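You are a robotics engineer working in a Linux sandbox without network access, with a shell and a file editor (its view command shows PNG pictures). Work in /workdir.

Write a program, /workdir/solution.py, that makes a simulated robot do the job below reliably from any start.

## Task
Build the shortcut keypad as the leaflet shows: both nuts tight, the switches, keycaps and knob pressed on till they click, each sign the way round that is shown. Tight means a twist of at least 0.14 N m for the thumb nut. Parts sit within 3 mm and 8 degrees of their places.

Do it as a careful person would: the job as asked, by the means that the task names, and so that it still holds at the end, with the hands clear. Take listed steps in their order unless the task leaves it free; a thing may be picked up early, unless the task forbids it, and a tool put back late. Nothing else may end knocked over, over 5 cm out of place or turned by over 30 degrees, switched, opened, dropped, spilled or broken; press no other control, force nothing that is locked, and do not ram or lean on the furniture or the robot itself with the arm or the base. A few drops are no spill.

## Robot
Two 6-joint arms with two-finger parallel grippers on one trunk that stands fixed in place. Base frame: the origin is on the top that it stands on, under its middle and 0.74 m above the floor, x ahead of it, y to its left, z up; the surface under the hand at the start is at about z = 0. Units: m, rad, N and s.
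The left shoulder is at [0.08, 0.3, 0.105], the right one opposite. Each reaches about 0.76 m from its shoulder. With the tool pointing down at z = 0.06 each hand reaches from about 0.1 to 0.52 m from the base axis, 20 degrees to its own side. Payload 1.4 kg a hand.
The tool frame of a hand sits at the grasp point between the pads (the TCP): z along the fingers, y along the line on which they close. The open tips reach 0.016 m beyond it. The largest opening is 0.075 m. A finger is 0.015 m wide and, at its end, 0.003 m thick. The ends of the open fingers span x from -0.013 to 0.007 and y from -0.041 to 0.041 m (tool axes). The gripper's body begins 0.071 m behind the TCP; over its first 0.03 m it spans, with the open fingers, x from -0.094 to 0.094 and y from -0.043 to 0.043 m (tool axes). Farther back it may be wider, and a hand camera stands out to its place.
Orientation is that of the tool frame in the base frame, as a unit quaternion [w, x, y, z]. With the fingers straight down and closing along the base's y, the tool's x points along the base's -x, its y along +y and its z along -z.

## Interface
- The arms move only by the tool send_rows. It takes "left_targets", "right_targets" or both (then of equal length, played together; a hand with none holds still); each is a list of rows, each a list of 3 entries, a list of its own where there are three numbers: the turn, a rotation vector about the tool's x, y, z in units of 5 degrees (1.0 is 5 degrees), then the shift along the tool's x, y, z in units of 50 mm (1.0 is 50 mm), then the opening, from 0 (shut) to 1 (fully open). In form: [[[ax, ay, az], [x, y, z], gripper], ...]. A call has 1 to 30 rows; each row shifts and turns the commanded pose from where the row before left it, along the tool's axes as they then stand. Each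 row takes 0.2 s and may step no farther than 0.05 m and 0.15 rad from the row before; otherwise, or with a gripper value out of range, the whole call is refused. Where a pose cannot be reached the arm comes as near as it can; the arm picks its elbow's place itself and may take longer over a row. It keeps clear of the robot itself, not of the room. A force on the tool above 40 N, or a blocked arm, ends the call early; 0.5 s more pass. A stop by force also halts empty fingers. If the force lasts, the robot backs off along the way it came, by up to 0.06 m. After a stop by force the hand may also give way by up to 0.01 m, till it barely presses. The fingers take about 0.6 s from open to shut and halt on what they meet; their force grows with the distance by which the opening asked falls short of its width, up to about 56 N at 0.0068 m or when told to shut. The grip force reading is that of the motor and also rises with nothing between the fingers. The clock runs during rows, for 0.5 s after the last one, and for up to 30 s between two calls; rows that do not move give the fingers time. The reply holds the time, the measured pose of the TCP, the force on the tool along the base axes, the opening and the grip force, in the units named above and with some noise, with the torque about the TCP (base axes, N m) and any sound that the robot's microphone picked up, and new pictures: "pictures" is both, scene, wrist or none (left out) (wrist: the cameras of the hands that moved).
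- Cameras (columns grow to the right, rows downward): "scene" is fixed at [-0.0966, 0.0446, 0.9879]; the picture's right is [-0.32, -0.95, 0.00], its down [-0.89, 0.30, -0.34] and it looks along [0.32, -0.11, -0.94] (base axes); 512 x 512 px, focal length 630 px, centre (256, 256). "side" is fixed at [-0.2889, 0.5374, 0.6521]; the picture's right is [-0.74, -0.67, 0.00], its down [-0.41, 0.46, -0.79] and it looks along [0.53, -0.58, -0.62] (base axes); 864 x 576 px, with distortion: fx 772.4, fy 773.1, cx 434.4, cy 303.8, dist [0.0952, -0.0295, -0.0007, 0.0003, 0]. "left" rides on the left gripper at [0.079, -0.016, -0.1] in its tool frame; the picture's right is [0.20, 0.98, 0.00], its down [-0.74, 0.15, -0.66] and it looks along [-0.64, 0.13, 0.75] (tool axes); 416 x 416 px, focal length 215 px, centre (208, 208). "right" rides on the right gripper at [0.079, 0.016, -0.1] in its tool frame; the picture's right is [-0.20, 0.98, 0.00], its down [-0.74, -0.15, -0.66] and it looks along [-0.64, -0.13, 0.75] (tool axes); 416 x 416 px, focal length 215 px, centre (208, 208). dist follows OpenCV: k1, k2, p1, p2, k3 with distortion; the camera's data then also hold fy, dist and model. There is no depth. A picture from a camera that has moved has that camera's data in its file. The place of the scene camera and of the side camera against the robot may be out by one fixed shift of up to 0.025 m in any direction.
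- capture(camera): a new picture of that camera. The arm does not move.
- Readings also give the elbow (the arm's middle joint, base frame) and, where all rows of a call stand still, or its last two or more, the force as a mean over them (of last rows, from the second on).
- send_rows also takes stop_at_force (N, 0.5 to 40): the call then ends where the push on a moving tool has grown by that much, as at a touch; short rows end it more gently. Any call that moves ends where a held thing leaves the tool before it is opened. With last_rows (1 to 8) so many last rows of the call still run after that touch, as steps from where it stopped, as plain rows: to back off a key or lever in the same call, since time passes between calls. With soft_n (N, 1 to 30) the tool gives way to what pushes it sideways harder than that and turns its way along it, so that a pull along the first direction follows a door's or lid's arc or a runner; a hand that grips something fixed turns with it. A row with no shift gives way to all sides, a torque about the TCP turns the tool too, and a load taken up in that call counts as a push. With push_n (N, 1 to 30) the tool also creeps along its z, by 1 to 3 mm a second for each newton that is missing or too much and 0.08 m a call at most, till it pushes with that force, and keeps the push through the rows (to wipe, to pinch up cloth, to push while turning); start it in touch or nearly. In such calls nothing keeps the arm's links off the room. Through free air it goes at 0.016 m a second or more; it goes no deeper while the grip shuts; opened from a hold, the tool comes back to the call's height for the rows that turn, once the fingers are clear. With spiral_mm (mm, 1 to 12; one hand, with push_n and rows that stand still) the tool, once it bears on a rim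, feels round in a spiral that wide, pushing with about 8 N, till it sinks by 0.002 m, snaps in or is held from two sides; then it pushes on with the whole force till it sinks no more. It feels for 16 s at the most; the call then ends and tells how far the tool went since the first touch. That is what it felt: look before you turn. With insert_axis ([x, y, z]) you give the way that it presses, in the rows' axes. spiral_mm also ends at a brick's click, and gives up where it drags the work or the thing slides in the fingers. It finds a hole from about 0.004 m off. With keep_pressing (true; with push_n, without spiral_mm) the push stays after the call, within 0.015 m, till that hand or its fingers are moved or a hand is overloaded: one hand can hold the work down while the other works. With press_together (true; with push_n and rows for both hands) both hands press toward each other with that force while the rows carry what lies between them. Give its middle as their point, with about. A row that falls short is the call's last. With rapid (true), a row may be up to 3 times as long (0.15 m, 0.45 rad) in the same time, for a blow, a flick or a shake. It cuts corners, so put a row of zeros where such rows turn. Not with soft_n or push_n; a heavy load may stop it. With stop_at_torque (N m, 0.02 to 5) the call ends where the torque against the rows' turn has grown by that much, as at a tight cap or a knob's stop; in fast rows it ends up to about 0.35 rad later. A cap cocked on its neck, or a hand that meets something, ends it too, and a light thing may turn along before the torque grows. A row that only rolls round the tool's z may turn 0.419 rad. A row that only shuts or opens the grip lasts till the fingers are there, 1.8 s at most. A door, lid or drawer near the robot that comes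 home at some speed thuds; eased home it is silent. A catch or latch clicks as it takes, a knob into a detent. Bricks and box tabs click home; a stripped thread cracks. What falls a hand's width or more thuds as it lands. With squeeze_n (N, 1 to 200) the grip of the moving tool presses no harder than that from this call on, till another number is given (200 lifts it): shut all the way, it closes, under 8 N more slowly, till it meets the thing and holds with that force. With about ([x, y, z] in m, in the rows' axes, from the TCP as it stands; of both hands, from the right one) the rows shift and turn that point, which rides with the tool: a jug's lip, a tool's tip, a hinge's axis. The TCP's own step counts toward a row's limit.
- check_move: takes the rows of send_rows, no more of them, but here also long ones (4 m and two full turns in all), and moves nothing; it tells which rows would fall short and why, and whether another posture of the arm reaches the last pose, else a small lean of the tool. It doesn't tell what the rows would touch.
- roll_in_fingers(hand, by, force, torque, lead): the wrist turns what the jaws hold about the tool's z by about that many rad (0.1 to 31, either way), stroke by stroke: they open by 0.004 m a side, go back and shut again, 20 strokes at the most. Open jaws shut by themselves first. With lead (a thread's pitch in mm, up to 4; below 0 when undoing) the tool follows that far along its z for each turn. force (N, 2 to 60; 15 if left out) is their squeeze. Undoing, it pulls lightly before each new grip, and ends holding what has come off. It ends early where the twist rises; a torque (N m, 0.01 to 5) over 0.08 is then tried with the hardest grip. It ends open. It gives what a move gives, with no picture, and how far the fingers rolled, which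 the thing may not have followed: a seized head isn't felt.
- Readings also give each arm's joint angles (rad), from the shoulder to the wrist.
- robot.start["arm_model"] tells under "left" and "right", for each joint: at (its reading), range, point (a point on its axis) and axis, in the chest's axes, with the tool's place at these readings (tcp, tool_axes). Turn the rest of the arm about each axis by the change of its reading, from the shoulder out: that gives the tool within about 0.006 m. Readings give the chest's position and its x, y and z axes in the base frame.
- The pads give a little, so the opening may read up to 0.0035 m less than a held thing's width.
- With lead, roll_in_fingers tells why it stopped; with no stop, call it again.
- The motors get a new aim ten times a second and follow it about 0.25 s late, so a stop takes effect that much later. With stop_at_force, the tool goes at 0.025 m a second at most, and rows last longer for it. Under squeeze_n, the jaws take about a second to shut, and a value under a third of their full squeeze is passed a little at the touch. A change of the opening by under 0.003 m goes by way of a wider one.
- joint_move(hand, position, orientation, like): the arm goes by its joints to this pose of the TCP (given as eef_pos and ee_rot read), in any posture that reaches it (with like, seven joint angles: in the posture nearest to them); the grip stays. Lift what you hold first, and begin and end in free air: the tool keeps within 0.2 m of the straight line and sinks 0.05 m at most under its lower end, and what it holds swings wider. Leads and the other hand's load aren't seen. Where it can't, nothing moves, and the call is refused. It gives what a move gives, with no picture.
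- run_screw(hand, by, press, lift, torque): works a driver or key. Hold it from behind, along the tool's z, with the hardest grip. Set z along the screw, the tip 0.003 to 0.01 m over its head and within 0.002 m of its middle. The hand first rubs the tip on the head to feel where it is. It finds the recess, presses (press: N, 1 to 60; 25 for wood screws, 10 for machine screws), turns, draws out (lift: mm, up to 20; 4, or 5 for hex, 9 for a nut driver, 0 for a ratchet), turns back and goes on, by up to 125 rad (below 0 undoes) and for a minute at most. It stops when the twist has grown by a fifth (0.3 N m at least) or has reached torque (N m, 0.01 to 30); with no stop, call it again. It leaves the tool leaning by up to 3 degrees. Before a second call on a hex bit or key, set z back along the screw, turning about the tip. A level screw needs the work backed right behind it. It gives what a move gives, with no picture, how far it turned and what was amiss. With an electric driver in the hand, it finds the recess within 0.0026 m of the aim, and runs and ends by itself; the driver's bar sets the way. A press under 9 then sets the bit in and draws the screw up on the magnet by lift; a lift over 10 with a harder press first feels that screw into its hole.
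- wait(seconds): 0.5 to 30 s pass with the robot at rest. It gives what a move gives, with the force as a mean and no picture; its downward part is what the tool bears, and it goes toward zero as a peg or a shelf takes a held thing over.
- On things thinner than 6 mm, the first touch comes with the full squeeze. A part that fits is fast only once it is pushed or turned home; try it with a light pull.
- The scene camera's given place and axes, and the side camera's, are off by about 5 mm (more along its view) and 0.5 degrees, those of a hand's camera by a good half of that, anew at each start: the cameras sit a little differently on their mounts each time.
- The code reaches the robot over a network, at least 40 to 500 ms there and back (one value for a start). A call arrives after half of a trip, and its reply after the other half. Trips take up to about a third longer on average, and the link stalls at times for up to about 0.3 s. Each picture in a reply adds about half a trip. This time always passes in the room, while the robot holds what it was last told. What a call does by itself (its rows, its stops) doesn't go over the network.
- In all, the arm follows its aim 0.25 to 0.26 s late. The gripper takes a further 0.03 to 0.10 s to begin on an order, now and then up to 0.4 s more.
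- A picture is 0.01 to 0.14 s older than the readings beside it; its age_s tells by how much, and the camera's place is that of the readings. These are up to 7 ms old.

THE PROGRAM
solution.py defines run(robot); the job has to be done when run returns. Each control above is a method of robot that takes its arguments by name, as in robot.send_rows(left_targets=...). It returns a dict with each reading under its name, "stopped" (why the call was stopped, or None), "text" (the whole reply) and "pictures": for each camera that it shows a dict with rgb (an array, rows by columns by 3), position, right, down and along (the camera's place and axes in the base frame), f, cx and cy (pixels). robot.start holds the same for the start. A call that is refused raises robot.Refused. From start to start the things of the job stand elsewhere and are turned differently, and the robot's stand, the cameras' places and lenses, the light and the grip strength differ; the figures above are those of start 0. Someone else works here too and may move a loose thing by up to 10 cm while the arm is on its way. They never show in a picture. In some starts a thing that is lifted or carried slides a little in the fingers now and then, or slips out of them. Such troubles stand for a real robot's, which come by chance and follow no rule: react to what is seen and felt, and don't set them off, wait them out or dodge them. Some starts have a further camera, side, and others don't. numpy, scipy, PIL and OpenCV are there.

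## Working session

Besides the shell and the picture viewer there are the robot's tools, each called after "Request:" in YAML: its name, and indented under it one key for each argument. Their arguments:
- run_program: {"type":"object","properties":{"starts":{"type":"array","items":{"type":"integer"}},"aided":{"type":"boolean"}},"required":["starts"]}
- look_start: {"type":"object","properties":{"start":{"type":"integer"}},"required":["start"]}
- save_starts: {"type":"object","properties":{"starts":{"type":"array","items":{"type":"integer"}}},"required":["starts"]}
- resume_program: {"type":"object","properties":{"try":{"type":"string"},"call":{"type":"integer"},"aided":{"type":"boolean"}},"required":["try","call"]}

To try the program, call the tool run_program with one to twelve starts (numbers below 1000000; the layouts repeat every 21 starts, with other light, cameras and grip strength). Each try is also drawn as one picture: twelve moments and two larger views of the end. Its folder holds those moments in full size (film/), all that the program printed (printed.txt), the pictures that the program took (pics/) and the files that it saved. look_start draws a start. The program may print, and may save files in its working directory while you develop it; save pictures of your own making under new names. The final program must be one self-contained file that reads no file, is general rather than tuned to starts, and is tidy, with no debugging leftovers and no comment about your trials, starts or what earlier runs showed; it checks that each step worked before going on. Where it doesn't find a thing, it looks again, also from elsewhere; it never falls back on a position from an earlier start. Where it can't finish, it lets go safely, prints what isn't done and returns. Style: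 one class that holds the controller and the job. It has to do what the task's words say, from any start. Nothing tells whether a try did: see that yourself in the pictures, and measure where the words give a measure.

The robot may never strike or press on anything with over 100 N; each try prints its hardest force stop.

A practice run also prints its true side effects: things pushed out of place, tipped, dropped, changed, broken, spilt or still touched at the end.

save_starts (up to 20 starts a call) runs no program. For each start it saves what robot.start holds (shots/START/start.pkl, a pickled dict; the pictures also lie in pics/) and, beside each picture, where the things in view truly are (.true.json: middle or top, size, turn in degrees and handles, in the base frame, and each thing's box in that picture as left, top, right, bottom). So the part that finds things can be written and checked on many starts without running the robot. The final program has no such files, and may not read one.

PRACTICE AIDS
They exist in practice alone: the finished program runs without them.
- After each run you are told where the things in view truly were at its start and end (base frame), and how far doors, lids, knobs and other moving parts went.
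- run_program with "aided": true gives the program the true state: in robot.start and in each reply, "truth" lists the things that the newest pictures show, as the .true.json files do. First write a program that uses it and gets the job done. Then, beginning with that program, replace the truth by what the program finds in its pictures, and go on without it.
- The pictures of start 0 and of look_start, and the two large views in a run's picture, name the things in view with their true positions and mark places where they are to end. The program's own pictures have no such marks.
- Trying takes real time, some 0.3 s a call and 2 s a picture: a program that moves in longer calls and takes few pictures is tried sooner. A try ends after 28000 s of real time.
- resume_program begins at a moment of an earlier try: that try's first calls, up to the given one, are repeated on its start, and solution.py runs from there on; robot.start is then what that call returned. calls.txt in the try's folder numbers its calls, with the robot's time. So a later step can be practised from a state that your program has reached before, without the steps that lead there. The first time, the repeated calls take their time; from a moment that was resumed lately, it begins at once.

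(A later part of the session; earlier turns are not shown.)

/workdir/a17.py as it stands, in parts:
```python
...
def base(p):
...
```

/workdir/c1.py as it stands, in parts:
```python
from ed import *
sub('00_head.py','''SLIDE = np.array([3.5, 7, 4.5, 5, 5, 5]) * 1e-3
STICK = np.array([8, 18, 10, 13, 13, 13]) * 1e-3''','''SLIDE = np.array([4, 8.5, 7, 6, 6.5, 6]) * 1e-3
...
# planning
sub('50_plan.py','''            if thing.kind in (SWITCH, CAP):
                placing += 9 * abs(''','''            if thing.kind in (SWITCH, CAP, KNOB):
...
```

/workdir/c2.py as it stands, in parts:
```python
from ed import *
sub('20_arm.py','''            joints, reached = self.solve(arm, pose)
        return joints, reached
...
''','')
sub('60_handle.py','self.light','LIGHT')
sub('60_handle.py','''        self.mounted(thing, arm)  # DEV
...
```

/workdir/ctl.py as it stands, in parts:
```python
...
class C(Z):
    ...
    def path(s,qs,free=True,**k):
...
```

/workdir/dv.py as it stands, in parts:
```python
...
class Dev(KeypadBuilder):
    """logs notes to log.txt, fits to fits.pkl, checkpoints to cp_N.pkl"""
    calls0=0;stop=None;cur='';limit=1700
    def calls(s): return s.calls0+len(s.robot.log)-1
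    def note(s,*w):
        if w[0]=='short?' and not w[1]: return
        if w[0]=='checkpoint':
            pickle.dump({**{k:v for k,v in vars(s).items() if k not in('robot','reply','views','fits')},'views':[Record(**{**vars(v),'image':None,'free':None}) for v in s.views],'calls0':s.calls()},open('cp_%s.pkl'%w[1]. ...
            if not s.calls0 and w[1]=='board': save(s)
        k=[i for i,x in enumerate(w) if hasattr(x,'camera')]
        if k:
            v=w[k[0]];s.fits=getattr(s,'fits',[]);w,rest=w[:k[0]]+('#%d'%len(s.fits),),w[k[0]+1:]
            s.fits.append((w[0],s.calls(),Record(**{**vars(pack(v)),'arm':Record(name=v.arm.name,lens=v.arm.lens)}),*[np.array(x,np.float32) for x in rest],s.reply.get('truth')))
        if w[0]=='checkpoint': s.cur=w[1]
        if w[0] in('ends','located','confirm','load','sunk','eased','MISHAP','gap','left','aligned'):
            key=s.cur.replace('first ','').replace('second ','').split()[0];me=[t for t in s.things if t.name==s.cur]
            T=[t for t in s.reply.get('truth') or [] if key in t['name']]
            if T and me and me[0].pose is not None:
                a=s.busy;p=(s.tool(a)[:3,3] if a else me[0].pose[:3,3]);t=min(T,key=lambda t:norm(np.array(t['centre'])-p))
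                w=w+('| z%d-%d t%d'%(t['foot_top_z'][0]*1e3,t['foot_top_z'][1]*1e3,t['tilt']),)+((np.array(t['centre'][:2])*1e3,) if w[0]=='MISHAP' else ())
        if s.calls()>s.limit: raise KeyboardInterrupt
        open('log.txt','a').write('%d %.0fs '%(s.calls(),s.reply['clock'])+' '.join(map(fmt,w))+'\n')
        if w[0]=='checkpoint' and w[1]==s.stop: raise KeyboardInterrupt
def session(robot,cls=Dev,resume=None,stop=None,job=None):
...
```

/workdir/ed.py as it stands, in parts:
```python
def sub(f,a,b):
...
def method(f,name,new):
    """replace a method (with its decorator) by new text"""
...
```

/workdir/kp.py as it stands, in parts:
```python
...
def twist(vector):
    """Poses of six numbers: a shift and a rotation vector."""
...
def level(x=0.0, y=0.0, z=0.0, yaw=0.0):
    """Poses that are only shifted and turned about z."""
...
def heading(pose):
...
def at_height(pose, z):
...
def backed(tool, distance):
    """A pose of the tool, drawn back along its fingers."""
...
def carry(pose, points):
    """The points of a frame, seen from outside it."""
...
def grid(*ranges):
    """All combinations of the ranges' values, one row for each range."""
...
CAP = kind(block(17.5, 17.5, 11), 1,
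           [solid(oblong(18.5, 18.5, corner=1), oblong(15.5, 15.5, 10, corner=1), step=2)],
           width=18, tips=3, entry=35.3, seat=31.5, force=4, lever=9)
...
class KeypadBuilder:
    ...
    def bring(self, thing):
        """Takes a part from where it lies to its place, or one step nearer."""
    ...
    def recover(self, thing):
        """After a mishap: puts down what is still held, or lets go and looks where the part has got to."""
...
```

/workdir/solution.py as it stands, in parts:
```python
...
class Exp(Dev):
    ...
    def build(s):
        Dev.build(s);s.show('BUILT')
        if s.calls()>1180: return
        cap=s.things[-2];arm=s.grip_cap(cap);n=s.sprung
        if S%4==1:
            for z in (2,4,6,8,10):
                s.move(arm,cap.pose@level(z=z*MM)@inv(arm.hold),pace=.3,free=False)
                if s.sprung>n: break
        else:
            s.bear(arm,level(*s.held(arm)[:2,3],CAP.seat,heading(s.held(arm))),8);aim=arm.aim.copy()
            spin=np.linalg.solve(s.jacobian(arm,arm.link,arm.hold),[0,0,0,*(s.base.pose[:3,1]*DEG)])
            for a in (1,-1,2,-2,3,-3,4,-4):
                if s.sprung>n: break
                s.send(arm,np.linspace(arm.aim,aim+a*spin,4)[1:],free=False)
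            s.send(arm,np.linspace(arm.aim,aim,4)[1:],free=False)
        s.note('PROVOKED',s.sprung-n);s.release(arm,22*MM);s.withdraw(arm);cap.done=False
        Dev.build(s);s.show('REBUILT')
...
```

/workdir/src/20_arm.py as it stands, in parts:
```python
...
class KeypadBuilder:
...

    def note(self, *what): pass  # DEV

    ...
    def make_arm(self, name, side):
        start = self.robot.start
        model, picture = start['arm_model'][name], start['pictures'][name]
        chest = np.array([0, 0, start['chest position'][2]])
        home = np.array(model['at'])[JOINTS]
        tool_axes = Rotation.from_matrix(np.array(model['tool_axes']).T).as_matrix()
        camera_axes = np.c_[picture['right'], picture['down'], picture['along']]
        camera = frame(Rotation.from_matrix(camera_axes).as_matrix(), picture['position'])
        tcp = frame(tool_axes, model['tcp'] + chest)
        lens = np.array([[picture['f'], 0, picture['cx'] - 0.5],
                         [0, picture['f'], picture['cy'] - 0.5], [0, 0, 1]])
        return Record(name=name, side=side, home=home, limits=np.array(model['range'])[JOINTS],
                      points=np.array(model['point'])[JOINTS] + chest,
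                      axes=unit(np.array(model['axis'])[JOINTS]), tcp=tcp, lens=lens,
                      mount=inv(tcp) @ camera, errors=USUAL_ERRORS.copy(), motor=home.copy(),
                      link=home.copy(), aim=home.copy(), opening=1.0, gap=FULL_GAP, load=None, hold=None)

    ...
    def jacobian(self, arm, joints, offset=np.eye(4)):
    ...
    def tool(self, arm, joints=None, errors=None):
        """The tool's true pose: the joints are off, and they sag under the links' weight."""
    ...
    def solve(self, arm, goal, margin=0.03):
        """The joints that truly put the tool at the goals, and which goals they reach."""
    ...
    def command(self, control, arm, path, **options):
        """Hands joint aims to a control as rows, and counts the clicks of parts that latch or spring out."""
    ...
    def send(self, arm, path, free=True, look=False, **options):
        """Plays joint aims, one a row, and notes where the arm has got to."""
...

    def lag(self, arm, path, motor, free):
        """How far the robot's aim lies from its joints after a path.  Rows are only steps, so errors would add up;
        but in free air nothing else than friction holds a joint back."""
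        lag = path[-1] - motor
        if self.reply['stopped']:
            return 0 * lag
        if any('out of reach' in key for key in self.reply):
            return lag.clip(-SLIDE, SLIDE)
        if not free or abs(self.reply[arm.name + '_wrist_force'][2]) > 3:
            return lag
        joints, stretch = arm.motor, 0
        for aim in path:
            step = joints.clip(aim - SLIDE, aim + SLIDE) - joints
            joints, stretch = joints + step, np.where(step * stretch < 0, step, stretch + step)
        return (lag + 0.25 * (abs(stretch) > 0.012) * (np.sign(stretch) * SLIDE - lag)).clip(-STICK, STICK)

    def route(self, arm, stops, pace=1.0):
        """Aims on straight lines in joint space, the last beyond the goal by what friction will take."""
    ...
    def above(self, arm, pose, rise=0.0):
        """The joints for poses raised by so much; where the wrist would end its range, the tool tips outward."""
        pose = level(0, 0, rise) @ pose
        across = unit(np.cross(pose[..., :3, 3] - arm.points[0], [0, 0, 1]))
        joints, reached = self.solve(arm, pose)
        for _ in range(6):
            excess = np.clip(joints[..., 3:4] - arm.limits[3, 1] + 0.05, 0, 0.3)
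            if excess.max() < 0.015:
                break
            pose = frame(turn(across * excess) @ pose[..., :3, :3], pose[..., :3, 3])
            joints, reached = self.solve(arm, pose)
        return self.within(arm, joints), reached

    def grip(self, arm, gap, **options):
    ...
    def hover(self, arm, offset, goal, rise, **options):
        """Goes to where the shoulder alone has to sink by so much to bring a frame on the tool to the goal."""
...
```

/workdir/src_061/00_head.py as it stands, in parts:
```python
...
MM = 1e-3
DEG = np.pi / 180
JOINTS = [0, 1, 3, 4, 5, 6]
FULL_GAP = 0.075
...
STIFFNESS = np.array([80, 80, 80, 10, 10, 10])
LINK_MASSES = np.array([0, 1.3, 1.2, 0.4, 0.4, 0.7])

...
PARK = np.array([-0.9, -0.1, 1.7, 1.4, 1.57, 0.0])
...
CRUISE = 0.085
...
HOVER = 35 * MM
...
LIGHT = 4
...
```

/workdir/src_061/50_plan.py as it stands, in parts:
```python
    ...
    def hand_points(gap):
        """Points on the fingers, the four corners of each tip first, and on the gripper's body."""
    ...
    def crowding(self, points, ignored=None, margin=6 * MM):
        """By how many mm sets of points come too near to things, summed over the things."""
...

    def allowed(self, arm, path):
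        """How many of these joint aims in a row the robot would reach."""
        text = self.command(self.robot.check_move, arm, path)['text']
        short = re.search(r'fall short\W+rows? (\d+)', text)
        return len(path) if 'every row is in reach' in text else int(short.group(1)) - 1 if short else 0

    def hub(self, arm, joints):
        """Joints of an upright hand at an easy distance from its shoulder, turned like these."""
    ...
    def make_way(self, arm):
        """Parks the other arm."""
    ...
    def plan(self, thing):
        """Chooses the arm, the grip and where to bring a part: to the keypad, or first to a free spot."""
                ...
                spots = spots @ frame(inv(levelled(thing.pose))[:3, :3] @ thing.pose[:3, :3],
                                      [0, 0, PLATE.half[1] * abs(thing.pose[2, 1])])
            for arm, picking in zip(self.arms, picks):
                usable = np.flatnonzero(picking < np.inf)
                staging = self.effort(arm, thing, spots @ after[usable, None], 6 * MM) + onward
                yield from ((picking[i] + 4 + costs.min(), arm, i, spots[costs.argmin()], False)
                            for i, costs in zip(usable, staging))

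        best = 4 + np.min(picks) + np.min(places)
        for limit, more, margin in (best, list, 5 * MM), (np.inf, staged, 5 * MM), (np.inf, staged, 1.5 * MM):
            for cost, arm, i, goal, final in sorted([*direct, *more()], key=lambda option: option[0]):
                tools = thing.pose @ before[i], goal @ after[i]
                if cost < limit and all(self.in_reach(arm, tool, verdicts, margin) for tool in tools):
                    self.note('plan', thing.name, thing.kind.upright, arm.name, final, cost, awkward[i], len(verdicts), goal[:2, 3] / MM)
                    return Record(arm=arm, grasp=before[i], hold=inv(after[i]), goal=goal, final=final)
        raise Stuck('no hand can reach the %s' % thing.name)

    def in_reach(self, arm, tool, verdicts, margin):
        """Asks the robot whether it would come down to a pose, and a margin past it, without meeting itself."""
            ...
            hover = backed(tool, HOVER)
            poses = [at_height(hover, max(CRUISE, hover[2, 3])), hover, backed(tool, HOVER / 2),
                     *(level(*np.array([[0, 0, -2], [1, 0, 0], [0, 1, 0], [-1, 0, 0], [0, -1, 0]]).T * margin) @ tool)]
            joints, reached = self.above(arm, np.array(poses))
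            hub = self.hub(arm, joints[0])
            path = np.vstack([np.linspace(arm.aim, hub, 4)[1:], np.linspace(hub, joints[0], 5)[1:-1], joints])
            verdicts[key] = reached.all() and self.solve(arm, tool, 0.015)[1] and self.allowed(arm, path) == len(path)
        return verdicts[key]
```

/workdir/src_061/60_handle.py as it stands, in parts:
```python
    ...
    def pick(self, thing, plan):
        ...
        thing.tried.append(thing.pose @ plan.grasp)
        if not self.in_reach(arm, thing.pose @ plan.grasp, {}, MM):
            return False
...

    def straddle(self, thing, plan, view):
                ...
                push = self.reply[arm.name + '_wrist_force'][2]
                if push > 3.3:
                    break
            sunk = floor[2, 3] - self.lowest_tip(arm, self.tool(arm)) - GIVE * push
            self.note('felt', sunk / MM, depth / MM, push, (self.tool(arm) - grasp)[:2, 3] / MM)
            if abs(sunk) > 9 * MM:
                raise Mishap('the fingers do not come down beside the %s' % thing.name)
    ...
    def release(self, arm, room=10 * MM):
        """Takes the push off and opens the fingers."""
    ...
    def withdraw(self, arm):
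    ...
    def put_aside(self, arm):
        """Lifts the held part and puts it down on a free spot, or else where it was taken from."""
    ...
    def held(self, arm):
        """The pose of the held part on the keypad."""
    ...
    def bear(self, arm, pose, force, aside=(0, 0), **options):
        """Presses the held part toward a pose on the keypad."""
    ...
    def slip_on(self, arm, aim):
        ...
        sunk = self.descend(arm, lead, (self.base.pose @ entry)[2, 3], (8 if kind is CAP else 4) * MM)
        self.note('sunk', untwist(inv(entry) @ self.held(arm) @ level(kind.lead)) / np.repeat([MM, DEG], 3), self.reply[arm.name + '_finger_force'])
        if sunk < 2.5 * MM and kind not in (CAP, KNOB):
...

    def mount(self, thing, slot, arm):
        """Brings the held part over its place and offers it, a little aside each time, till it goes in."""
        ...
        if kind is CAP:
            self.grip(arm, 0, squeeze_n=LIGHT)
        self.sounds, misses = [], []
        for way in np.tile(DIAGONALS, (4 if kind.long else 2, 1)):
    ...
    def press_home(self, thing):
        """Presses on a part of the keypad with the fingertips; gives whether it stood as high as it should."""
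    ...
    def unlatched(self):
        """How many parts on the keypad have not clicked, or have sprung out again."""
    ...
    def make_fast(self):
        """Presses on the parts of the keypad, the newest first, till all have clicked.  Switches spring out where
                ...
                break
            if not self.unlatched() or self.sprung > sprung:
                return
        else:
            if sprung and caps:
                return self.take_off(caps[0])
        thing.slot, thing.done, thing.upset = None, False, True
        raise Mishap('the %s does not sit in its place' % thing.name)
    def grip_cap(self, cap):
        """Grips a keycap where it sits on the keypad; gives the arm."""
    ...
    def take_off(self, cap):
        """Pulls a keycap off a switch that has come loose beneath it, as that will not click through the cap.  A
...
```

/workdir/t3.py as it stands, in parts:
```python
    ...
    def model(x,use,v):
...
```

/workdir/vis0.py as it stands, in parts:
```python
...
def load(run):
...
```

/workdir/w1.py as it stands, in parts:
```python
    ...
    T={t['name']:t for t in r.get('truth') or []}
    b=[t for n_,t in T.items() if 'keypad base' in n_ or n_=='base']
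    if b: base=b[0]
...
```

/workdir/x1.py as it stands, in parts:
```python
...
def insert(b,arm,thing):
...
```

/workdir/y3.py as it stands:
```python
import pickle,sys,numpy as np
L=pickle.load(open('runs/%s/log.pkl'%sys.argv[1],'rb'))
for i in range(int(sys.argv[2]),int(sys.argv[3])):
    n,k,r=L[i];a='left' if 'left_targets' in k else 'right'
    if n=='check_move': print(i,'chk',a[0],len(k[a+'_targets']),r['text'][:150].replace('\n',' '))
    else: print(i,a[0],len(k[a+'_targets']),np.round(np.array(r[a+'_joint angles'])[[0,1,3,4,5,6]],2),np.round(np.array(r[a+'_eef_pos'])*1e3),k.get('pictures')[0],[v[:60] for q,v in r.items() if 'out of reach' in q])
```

```bash
cd /workdir; python hs3.py 061_start137 608 621 green | cut -c1-110; python hs3.py 061_start155 73 86 plate | cut -c1-110;  awk '$1>=75 && $1<=84' runs/061_start155/log.txt | grep trim | cut -c1-140 | tail -4; python vf.py '061_start137:62 061_start155:16' 2 1.5 || cat vf.py
```

```text
609 r 1 126,151,39 j-113 F0,-1,1 T-0.03 g34.1/0   gre 104,176 z0-16 t0 y-142 trim
610 r 1 126,151,40 j-113 F0,-4,0 T0.06 g33.9/0   gre 104,176 z0-16 t0 y-142 trim
611 r 1 126,151,40 j-113 F0,-5,-1 T0.03 g33.9/0   gre 104,176 z0-16 t0 y-142 trim
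612 r 1 124,151,41 j-113 F0,-2,1 T0.02 g33.9/0   gre 104,176 z0-16 t0 y-142 trim
613 r 2 127,148,29 j-113 F0,1,2 T0.08 g33.9/0   gre 104,175 z0-16 t0 y-143 
614 r 8 126,147,19 j-113 F-2,-3,7 T0.06 g34.0/0   gre 104,175 z0-16 t0 y-143 felt
615 r 3 126,147,21 j-113 F0,-3,0 T0.05 g34.0/0   gre 104,175 z0-16 t0 y-143 trim
616 r 1 126,147,21 j-113 F1,-6,-1 T0.08 g34.0/0   gre 104,175 z0-16 t0 y-144 trim
617 r 1 126,147,21 j-113 F1,-5,0 T0.05 g33.9/0   gre 104,175 z0-16 t0 y-144 trim
618 r 2 126,147,21 j-113 F0,-5,0 T0.10 g33.9/0   gre 104,175 z0-16 t0 y-144 before,trim
619 r 2 126,147,21 j-113 F0,-6,-1 T0.11 g33.9/0   gre 104,175 z0-16 t0 y-144 before,trim
620 r 2 126,148,21 j-113 F0,-6,0 T0.11 g33.9/0   gre 104,175 z0-16 t0 y-144 before,MISHAP
621 r 1 128,147,21 j-113 F-1,-3,1 T0.08 g34.2/0   gre 104,175 z0-16 t0 y-144 
73 r 11 446,-100,60 j-59 F1,0,0 T0.02 g62.6/0   swi 444,-81 z10-14 t0 y-91 confirm
75 r 1 446,-100,39 j-59 F0,-1,0 T-0.01 g62.6/0   swi 444,-81 z10-14 t0 y-91 trim
76 r 1 446,-100,27 j-59 F1,0,1 T-0.03 g62.6/0   swi 444,-81 z10-14 t0 y-91 trim
77 r 1 445,-100,26 j-59 F-1,0,3 T-0.02 g62.4/0   swi 444,-81 z10-14 t0 y-91 trim
78 r 1 446,-101,26 j-59 F-2,-2,2 T0.03 g62.2/0   swi 444,-81 z10-14 t0 y-91 trim
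79 r 1 446,-101,26 j-59 F-2,-1,2 T0.00 g62.2/0   swi 444,-81 z10-14 t0 y-91 trim
80 r 1 446,-101,26 j-59 F0,0,4 T-0.01 g62.9/0   swi 444,-81 z10-14 t0 y-91 trim
81 r 1 446,-101,26 j-59 F-1,-1,5 T0.03 g62.4/0   swi 444,-81 z10-14 t0 y-91 trim
82 r 1 446,-101,26 j-59 F1,0,5 T-0.03 g62.4/0   swi 444,-81 z10-14 t0 y-91 trim
83 r 2 446,-101,26 j-59 F0,0,4 T-0.02 g62.4/0   swi 444,-81 z10-14 t0 y-91 before,trim
84 r 2 446,-101,26 j-59 F0,0,6 T0.01 g62.4/0   swi 444,-81 z10-14 t0 y-91 before,trim
85 r 2 446,-101,26 j-59 F-1,0,5 T-0.03 g62.4/0   swi 444,-81 z10-14 t0 y-91 before,MISHAP
86 r 1 446,-101,27 j-59 F-1,0,-1 T-0.02 g62.7/0   swi 444,-81 z10-14 t0 y-91 
81 188s   trim [-0.7 -0.2 -4.2 -2.0] [0.0 10.3 -0.0 0.0 0.0 0.0] [0.5 31.7 7.8 -7.3 -0.4 -0.0]
82 189s   trim [-0.9 -0.2 -4.4 -0.7] [0.0 10.5 0.0 0.0 0.0 0.0] [1.3 38.3 2.6 -1.7 -0.3 -0.9]
83 190s   trim [-0.4 -1.4 -4.8 -3.0] [-0.0 11.4 0.0 0.0 0.0 0.0] [0.4 38.0 2.5 -2.2 0.0 -0.6]
84 191s   trim [-0.4 -1.4 -4.8 -3.1] [-0.0 11.4 0.0 0.0 0.0 0.0] [0.4 38.0 2.5 -2.2 0.0 -0.6]
# vf.py run idxs cols zoom [half] : overlays of logged fits
from dv import *
from mont import mont
b=object.__new__(KeypadBuilder)
def ov(f,z=2,half=None,dots=True):
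    name,call,v,sh,P=f[:5];px,seen=b.visible(v,sh,P);im=v.image
    if half: c=px.mean(0).round();o=c-half;im=cv2.getRectSubPix(im,(2*half+1,2*half+1),tuple(map(float,c)))
    else: o=np.zeros(2);im=im[:300]
    im=cv2.resize(im,None,fx=z,fy=z,interpolation=cv2.INTER_LANCZOS4);im=(255*(im/255.)**.8).astype(np.uint8)
    if dots:
      for u in px[seen]: cv2.circle(im,tuple(((u-o+.5)*z).astype(int).tolist()),1,(255,0,255),-1)
    cv2.putText(im,'%s %d'%(name,call),(3,14),0,.5,(255,255,0),1);return im[...,::-1]
def fits(run): return pickle.load(open(glob.glob('runs/'+run)[0]+'/fits.pkl','rb'))
if __name__=='__main__':
    ims=[]
    for item in sys.argv[1].split('+'):
        run,idx=item.split(':');F=fits(run);ims+=[ov(F[i],float(sys.argv[3]),int(sys.argv[4]) if len(sys.argv)>4 else None) for i in map(int,idx.split(','))]
    mont(ims,int(sys.argv[2]),'view/a.png')Traceback (most recent call last):
  File "/workdir/vf.py", line 17, in <module>
    run,idx=item.split(':');F=fits(run);ims+=[ov(F[i],float(sys.argv[3]),int(sys.argv[4]) if len(sys.argv)>4 else None) for i in map(int,idx.split(','))]
    ^^^^^^^
ValueError: too many values to unpack (expected 2)
```

View /workdir/view/a.png

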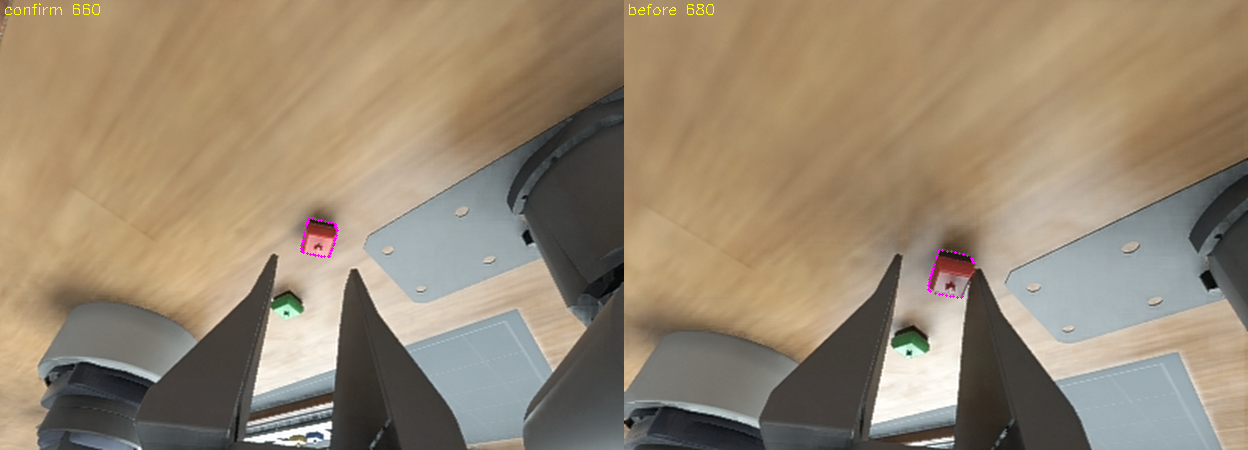

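```bash
cd /workdir; python vf.py '061_start137:62+061_start155:16' 2 1.5; python y3.py 061_start137 607 616
```

```text
607 r 12 [ 1.52  0.78  1.02  1.42  1.57 -1.96] [124. 154.  57.] w []
608 chk r 14 every row is in reach
609 r 1 [ 1.51  0.78  1.08  1.37  1.57 -1.97] [126. 151.  39.] n []
610 r 1 [ 1.51  0.79  1.06  1.39  1.57 -1.97] [126. 151.  40.] n []
611 r 1 [ 1.52  0.8   1.04  1.4   1.57 -1.97] [126. 151.  40.] n []
612 r 1 [ 1.52  0.8   1.04  1.4   1.57 -1.97] [124. 151.  41.] n []
613 r 2 [ 1.51  0.78  1.12  1.34  1.57 -1.97] [127. 148.  29.] n []
614 r 8 [ 1.51  0.79  1.15  1.31  1.56 -1.97] [126. 147.  19.] n []
615 r 3 [ 1.51  0.79  1.13  1.32  1.56 -1.97] [126. 147.  21.] n []
```

View /workdir/view/a.png

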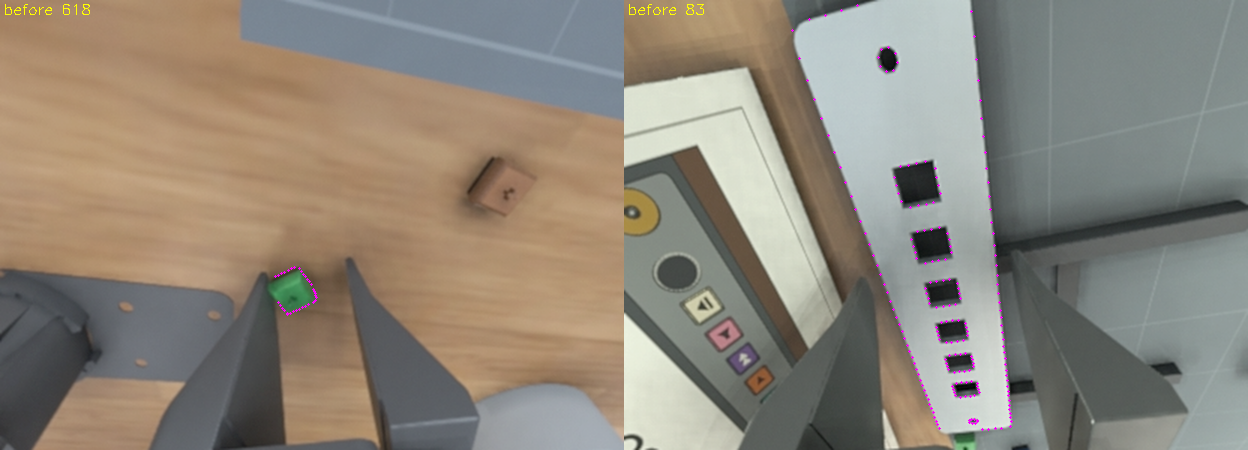

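```bash
cd /workdir; cat > c3.py <<'EOF'
from ed import *
sub('00_head.py','''LINK_MASSES =''','''STRAIGHT_ELBOW = 0.68
LINK_MASSES =''')
sub('20_arm.py','''        home = np.array(model['at'])[JOINTS]
''','''        home, limits = np.array(model['at'])[JOINTS], np.array(model['range'])[JOINTS]
        limits[2, 0] = STRAIGHT_ELBOW
''')
sub('20_arm.py',"limits=np.array(model['range'])[JOINTS],","limits=limits,")
sub('20_arm.py','''where the wrist would end its range, the tool tips outward''','''where wrist or elbow would end its range, the tool tips outward''')
sub('20_arm.py','''            excess = np.clip(joints[..., 3:4] - arm.limits[3, 1] + 0.05, 0, 0.3)
''','''            excess = np.maximum(joints[..., 3:4] - arm.limits[3, 1] + 0.05,
                                0.4 * (STRAIGHT_ELBOW + 0.05 - joints[..., 2:3])).clip(0, 0.3)
''')
sub('20_arm.py',"""        if any('out of reach' in key for key in self.reply):
            return lag""","""        if self.fell_short():
            return lag""")
sub('20_arm.py','''    def lag(self''','''    def fell_short(self):
        return any('out of reach' in key for key in self.reply)

    def lag(self''')
method('50_plan.py','travel','''
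    def way(self, arm, start, end):
        """Joints to pass between two raised poses, at an easy distance from the shoulder if things are in the way."""
        points = self.hand_points(max(arm.gap, arm.opening * FULL_GAP))
        if arm.load:
            kind = arm.load.kind
            points = np.vstack([points, carry(arm.hold, grid(*map(span, kind.half, kind.half)).T + kind.middle)])
        first, last = self.hub(arm, start), self.hub(arm, end)
        ways = [[start, *middle, end] for middle in ([], [first], [last], [first, last])]
        sweeps = [np.vstack([np.linspace(a, b, 9) for a, b in zip(way, way[1:])]) for way in ways]
        costs = [self.crowding(carry(self.tool(arm, sweep), points), arm.load, 0.015).max() + len(way)
                 for way, sweep in zip(ways, sweeps)]
        return next((ways[i] for i in np.argsort(costs) if self.allowed(arm, sweeps[i])), ways[-1])

    def travel(self, arm, joints, **options):
        """Goes up, across and down again; where the robot stops short, it goes on from there."""
        self.make_way(arm)
        self.busy = arm
        start, end = (self.above(arm, pose, max(CRUISE - pose[2, 3], 0))[0]
                      for pose in self.tool(arm, np.array([arm.link, joints])))
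        for _ in range(3):
            way = self.way(arm, start, end)
            stops = [stop for stop, before in zip(way, [arm.link] + way)
                     if min(abs(stop - before).max(), abs(stop - joints).max()) > 0.02]
            view = self.send(arm, self.route(arm, stops + [joints]), **options)
            if abs(arm.link - joints).max() < 0.1:
                self.busy = None if joints is PARK else arm
                break
            start = arm.link + 0.15 * (self.hub(arm, arm.link) - arm.link)
        return view
''')
method('50_plan.py','allowed','''
    def allowed(self, arm, path):
        """Whether the robot would reach all these joint aims in a row."""
        return 'every row is in reach' in self.command(self.robot.check_move, arm, path)['text']
''')
sub('50_plan.py','''        best = 4 + np.min(picks) + np.min(places)
        for limit, more, margin in (best, list, 5 * MM), (np.inf, staged, 5 * MM), (np.inf, staged, 1.5 * MM):
            for cost, arm, i, goal, final in sorted([*direct, *more()], key=lambda option: option[0]):
                tools = thing.pose @ before[i], goal @ after[i]
                if cost < limit and all(self.in_reach(arm, tool, verdicts, margin) for tool in tools):
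''','''        for limit, more in (4 + np.min(picks) + np.min(places), list), (np.inf, staged):
            options = [(cost + 2 * (10 - margin), margin * MM, *option)
                       for cost, *option in [*direct, *more()] for margin in (10, 6, 2)]
            for cost, margin, arm, i, goal, final in sorted(options, key=lambda option: option[0]):
                if (cost < limit and self.in_reach(arm, thing.pose @ before[i], verdicts, margin)
                        and self.in_reach(arm, goal @ after[i], verdicts, 5 * MM)):
''')
sub('50_plan.py','len(verdicts), goal[:2, 3] / MM)','len(verdicts), margin / MM, goal[:2, 3] / MM)')
sub('50_plan.py','goal=goal, final=final)','goal=goal, final=final, margin=margin)')
sub('50_plan.py','''            poses = [at_height(hover, max(CRUISE, hover[2, 3])), hover, backed(tool, HOVER / 2),
                     *(level(*np.array([[0, 0, -2], [1, 0, 0], [0, 1, 0], [-1, 0, 0], [0, -1, 0]]).T * margin) @ tool)]
''','''            around = np.array([[0, 0, -3], [2, 0, -1], [0, 2, -1], [-2, 0, -1], [0, -2, -1]]) * margin / 2
            poses = [at_height(hover, max(CRUISE, hover[2, 3])), hover, backed(tool, HOVER / 2), *level(*around.T) @ tool]
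''')
sub('50_plan.py','self.allowed(arm, path) == len(path)','self.allowed(arm, path)')
sub('60_handle.py','self.allowed(arm, path) == len(path)','self.allowed(arm, path)')
sub('60_handle.py','thing.pose @ plan.grasp, {}, MM)','thing.pose @ plan.grasp, {}, 0.6 * plan.margin)')
sub('60_handle.py','''                if push > 3.3:
                    break
''','''                if push > 3.3 or self.fell_short():
                    break
''')
sub('60_handle.py','if abs(sunk) > 9 * MM:','if abs(sunk) > 9 * MM or push < 2.5:')
method('60_handle.py','take_off','''
    def reseat(self, cap):
        """A switch that has come loose does not click through a cap that is fast on it.  So the cap is twisted
        loose under a push, which presses the switch home, and turned back."""
        arm, self.sounds = self.grip_cap(cap), []
        for yaw in np.arange(0, 41, 5) * DEG:
            self.bear(arm, cap.slot @ level(yaw=yaw), self.push)
            self.note('twist', yaw / DEG, self.reply[arm.name + '_ft_torque'][2], arm.gap / MM, self.sounds)
            if 'snap' in self.sounds:
                break
        self.ease_grip(arm)
        self.bear(arm, cap.slot, 1)
        self.note('untwist', self.sounds)
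        self.release(arm, 22 * MM)
        self.withdraw(arm)
        self.note('reseated', self.unlatched(), self.sounds)
''')
sub('60_handle.py','''            self.grip(arm, 0, squeeze_n=LIGHT)
''','''            self.ease_grip(arm)
''')
sub('60_handle.py','''    def mount(self''','''    def ease_grip(self, arm):
        """Holds a keycap so lightly that it can settle on its switch without levering that out."""
        self.grip(arm, 0, squeeze_n=LIGHT)

    def mount(self''')
sub('60_handle.py','''            if not self.unlatched() or self.sprung > sprung:
                return
        else:
            if sprung and caps:
                return self.take_off(caps[0])
''','''            if self.unlatched() and sprung and thing in caps:
                self.reseat(thing)
            if not self.unlatched() or self.sprung > sprung:
                return
''')
sub('20_arm.py','    def note(self','    push = 10  # DEV\n    def note(self')
EOF
python c3.py && ./mk.sh; grep -n "allowed" src/*.py
cat > exp062.py <<'EOF'
import sys,os;sys.path.insert(0,'/workdir')
from dv import *
S=int(os.getcwd().split('start')[-1])
class Exp(Dev):
    limit=800;feather=0;lean=np.eye(4)
    def ease_grip(s,arm):
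        s.grip(arm,0,squeeze_n=LIGHT)
        if s.feather: s.grip(arm,arm.gap-(s.feather-1)*.2*MM)
        s.note('easedgrip',s.feather,arm.gap/MM,s.reply[arm.name+'_finger_force'],s.sounds)
    def align(s,arm,pose): Dev.align(s,arm,pose@s.lean)
    def show(s,tag):
        r=s.robot.capture(camera='scene')
        s.note(tag,s.unlatched(),[(t['name'][:9],int(round(t['foot_top_z'][0]*1e3)),t['turn'] if 'turn' in t else t.get('yaw')) for t in r.get('truth') or [] if any(k in t['name'] for k in('purple','yellow','keypad base'))])
    def build(s):
        T=s.things;cap=T[12];rest=[t for t in T[6:]]
        for t in rest+s.nuts: t.done=True
        clear,s.stand_clear=s.stand_clear,lambda:None
        note,s.note=s.note,lambda *w:None if w[0]=='checkpoint' else note(*w)
        Dev.build(s)
        for t in s.nuts: t.done=False
        Dev.build(s);s.cur=cap.name
        for k in range(S,S+30):
            s.feather=k%3;s.push=[7,11][k//3%2];ax=k//2%4
            s.lean=twist([0,0,0,*(2.5*DEG*np.array([np.cos(ax*np.pi/2),np.sin(ax*np.pi/2),0]))]);s.sprung=0
            s.note('TRIAL',s.feather,s.push,ax)
            for _ in range(8):
                if cap.slot is None:
                    try: s.bring(cap)
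                    except Mishap as m: s.note('MISHAP',str(m));s.recover(cap)
            s.note('MOUNTED',s.feather,ax,s.sounds);s.lean=np.eye(4)
            if not s.unlatched():
                arm=s.grip_cap(cap);n=s.sprung
                s.bear(arm,level(*s.held(arm)[:2,3],CAP.seat,heading(s.held(arm))),8);aim=arm.aim.copy()
                spin=np.linalg.solve(s.jacobian(arm,arm.link,arm.hold),[0,0,0,*(s.base.pose[:3,1]*DEG)])
                for a in (1,-1,2,-2,3,-3,4,-4):
                    if s.sprung>n: break
                    s.send(arm,np.linspace(arm.aim,aim+a*spin,4)[1:],free=False)
                s.send(arm,np.linspace(arm.aim,aim,4)[1:],free=False);s.release(arm,22*MM);s.withdraw(arm)
            s.note('PROVOKED',s.unlatched())
            for _ in range(3):
                if s.unlatched(): s.reseat(cap);s.show('RESEATED')
                if s.unlatched(): s.press_home(cap);s.show('PRESSED')
            if s.unlatched(): return
            arm=s.grip_cap(cap);s.sounds=[];arm.load=cap;s.ease_grip(arm);s.grip(arm,0,squeeze_n=6);cap.slot=None;s.put_aside(arm);s.show('OFF')
            while s.unlatched(): s.sprung=0;s.make_fast()
def run(robot): session(robot,Exp)
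EOF
cp exp062.py solution.py; python y1.py | tail -4; python - <<'EOF'
import pickle
L=pickle.load(open('/workdir/runs/061_start145/log.pkl','rb'));print(L[0][2]['truth'][0])
EOF
```

```text
src/50_plan.py:35:    def allowed(self, arm, path):
src/50_plan.py:59:        return next((ways[i] for i in np.argsort(costs) if self.allowed(arm, sweeps[i])), ways[-1])
src/50_plan.py:190:            verdicts[key] = reached.all() and self.solve(arm, tool, 0.015)[1] and self.allowed(arm, path)
src/60_handle.py:457:            if cost < np.inf and self.allowed(arm, path):
plan knob True right True 0.86 0.00 2 10.0 [254.6 -120.6]
0.19846701622009277
no hand can reach the knob 1.3013050556182861
[-4.8 -5.9 -5.5 -5.2 -5.4 -5.2]
{'name': 'keypad base', 'centre': [0.238, -0.069, 0.019], 'size': [0.226, 0.074, 0.037], 'yaw': -91.0, 'tilt': 0, 'foot_top_z': [0.0, 0.037]}
```

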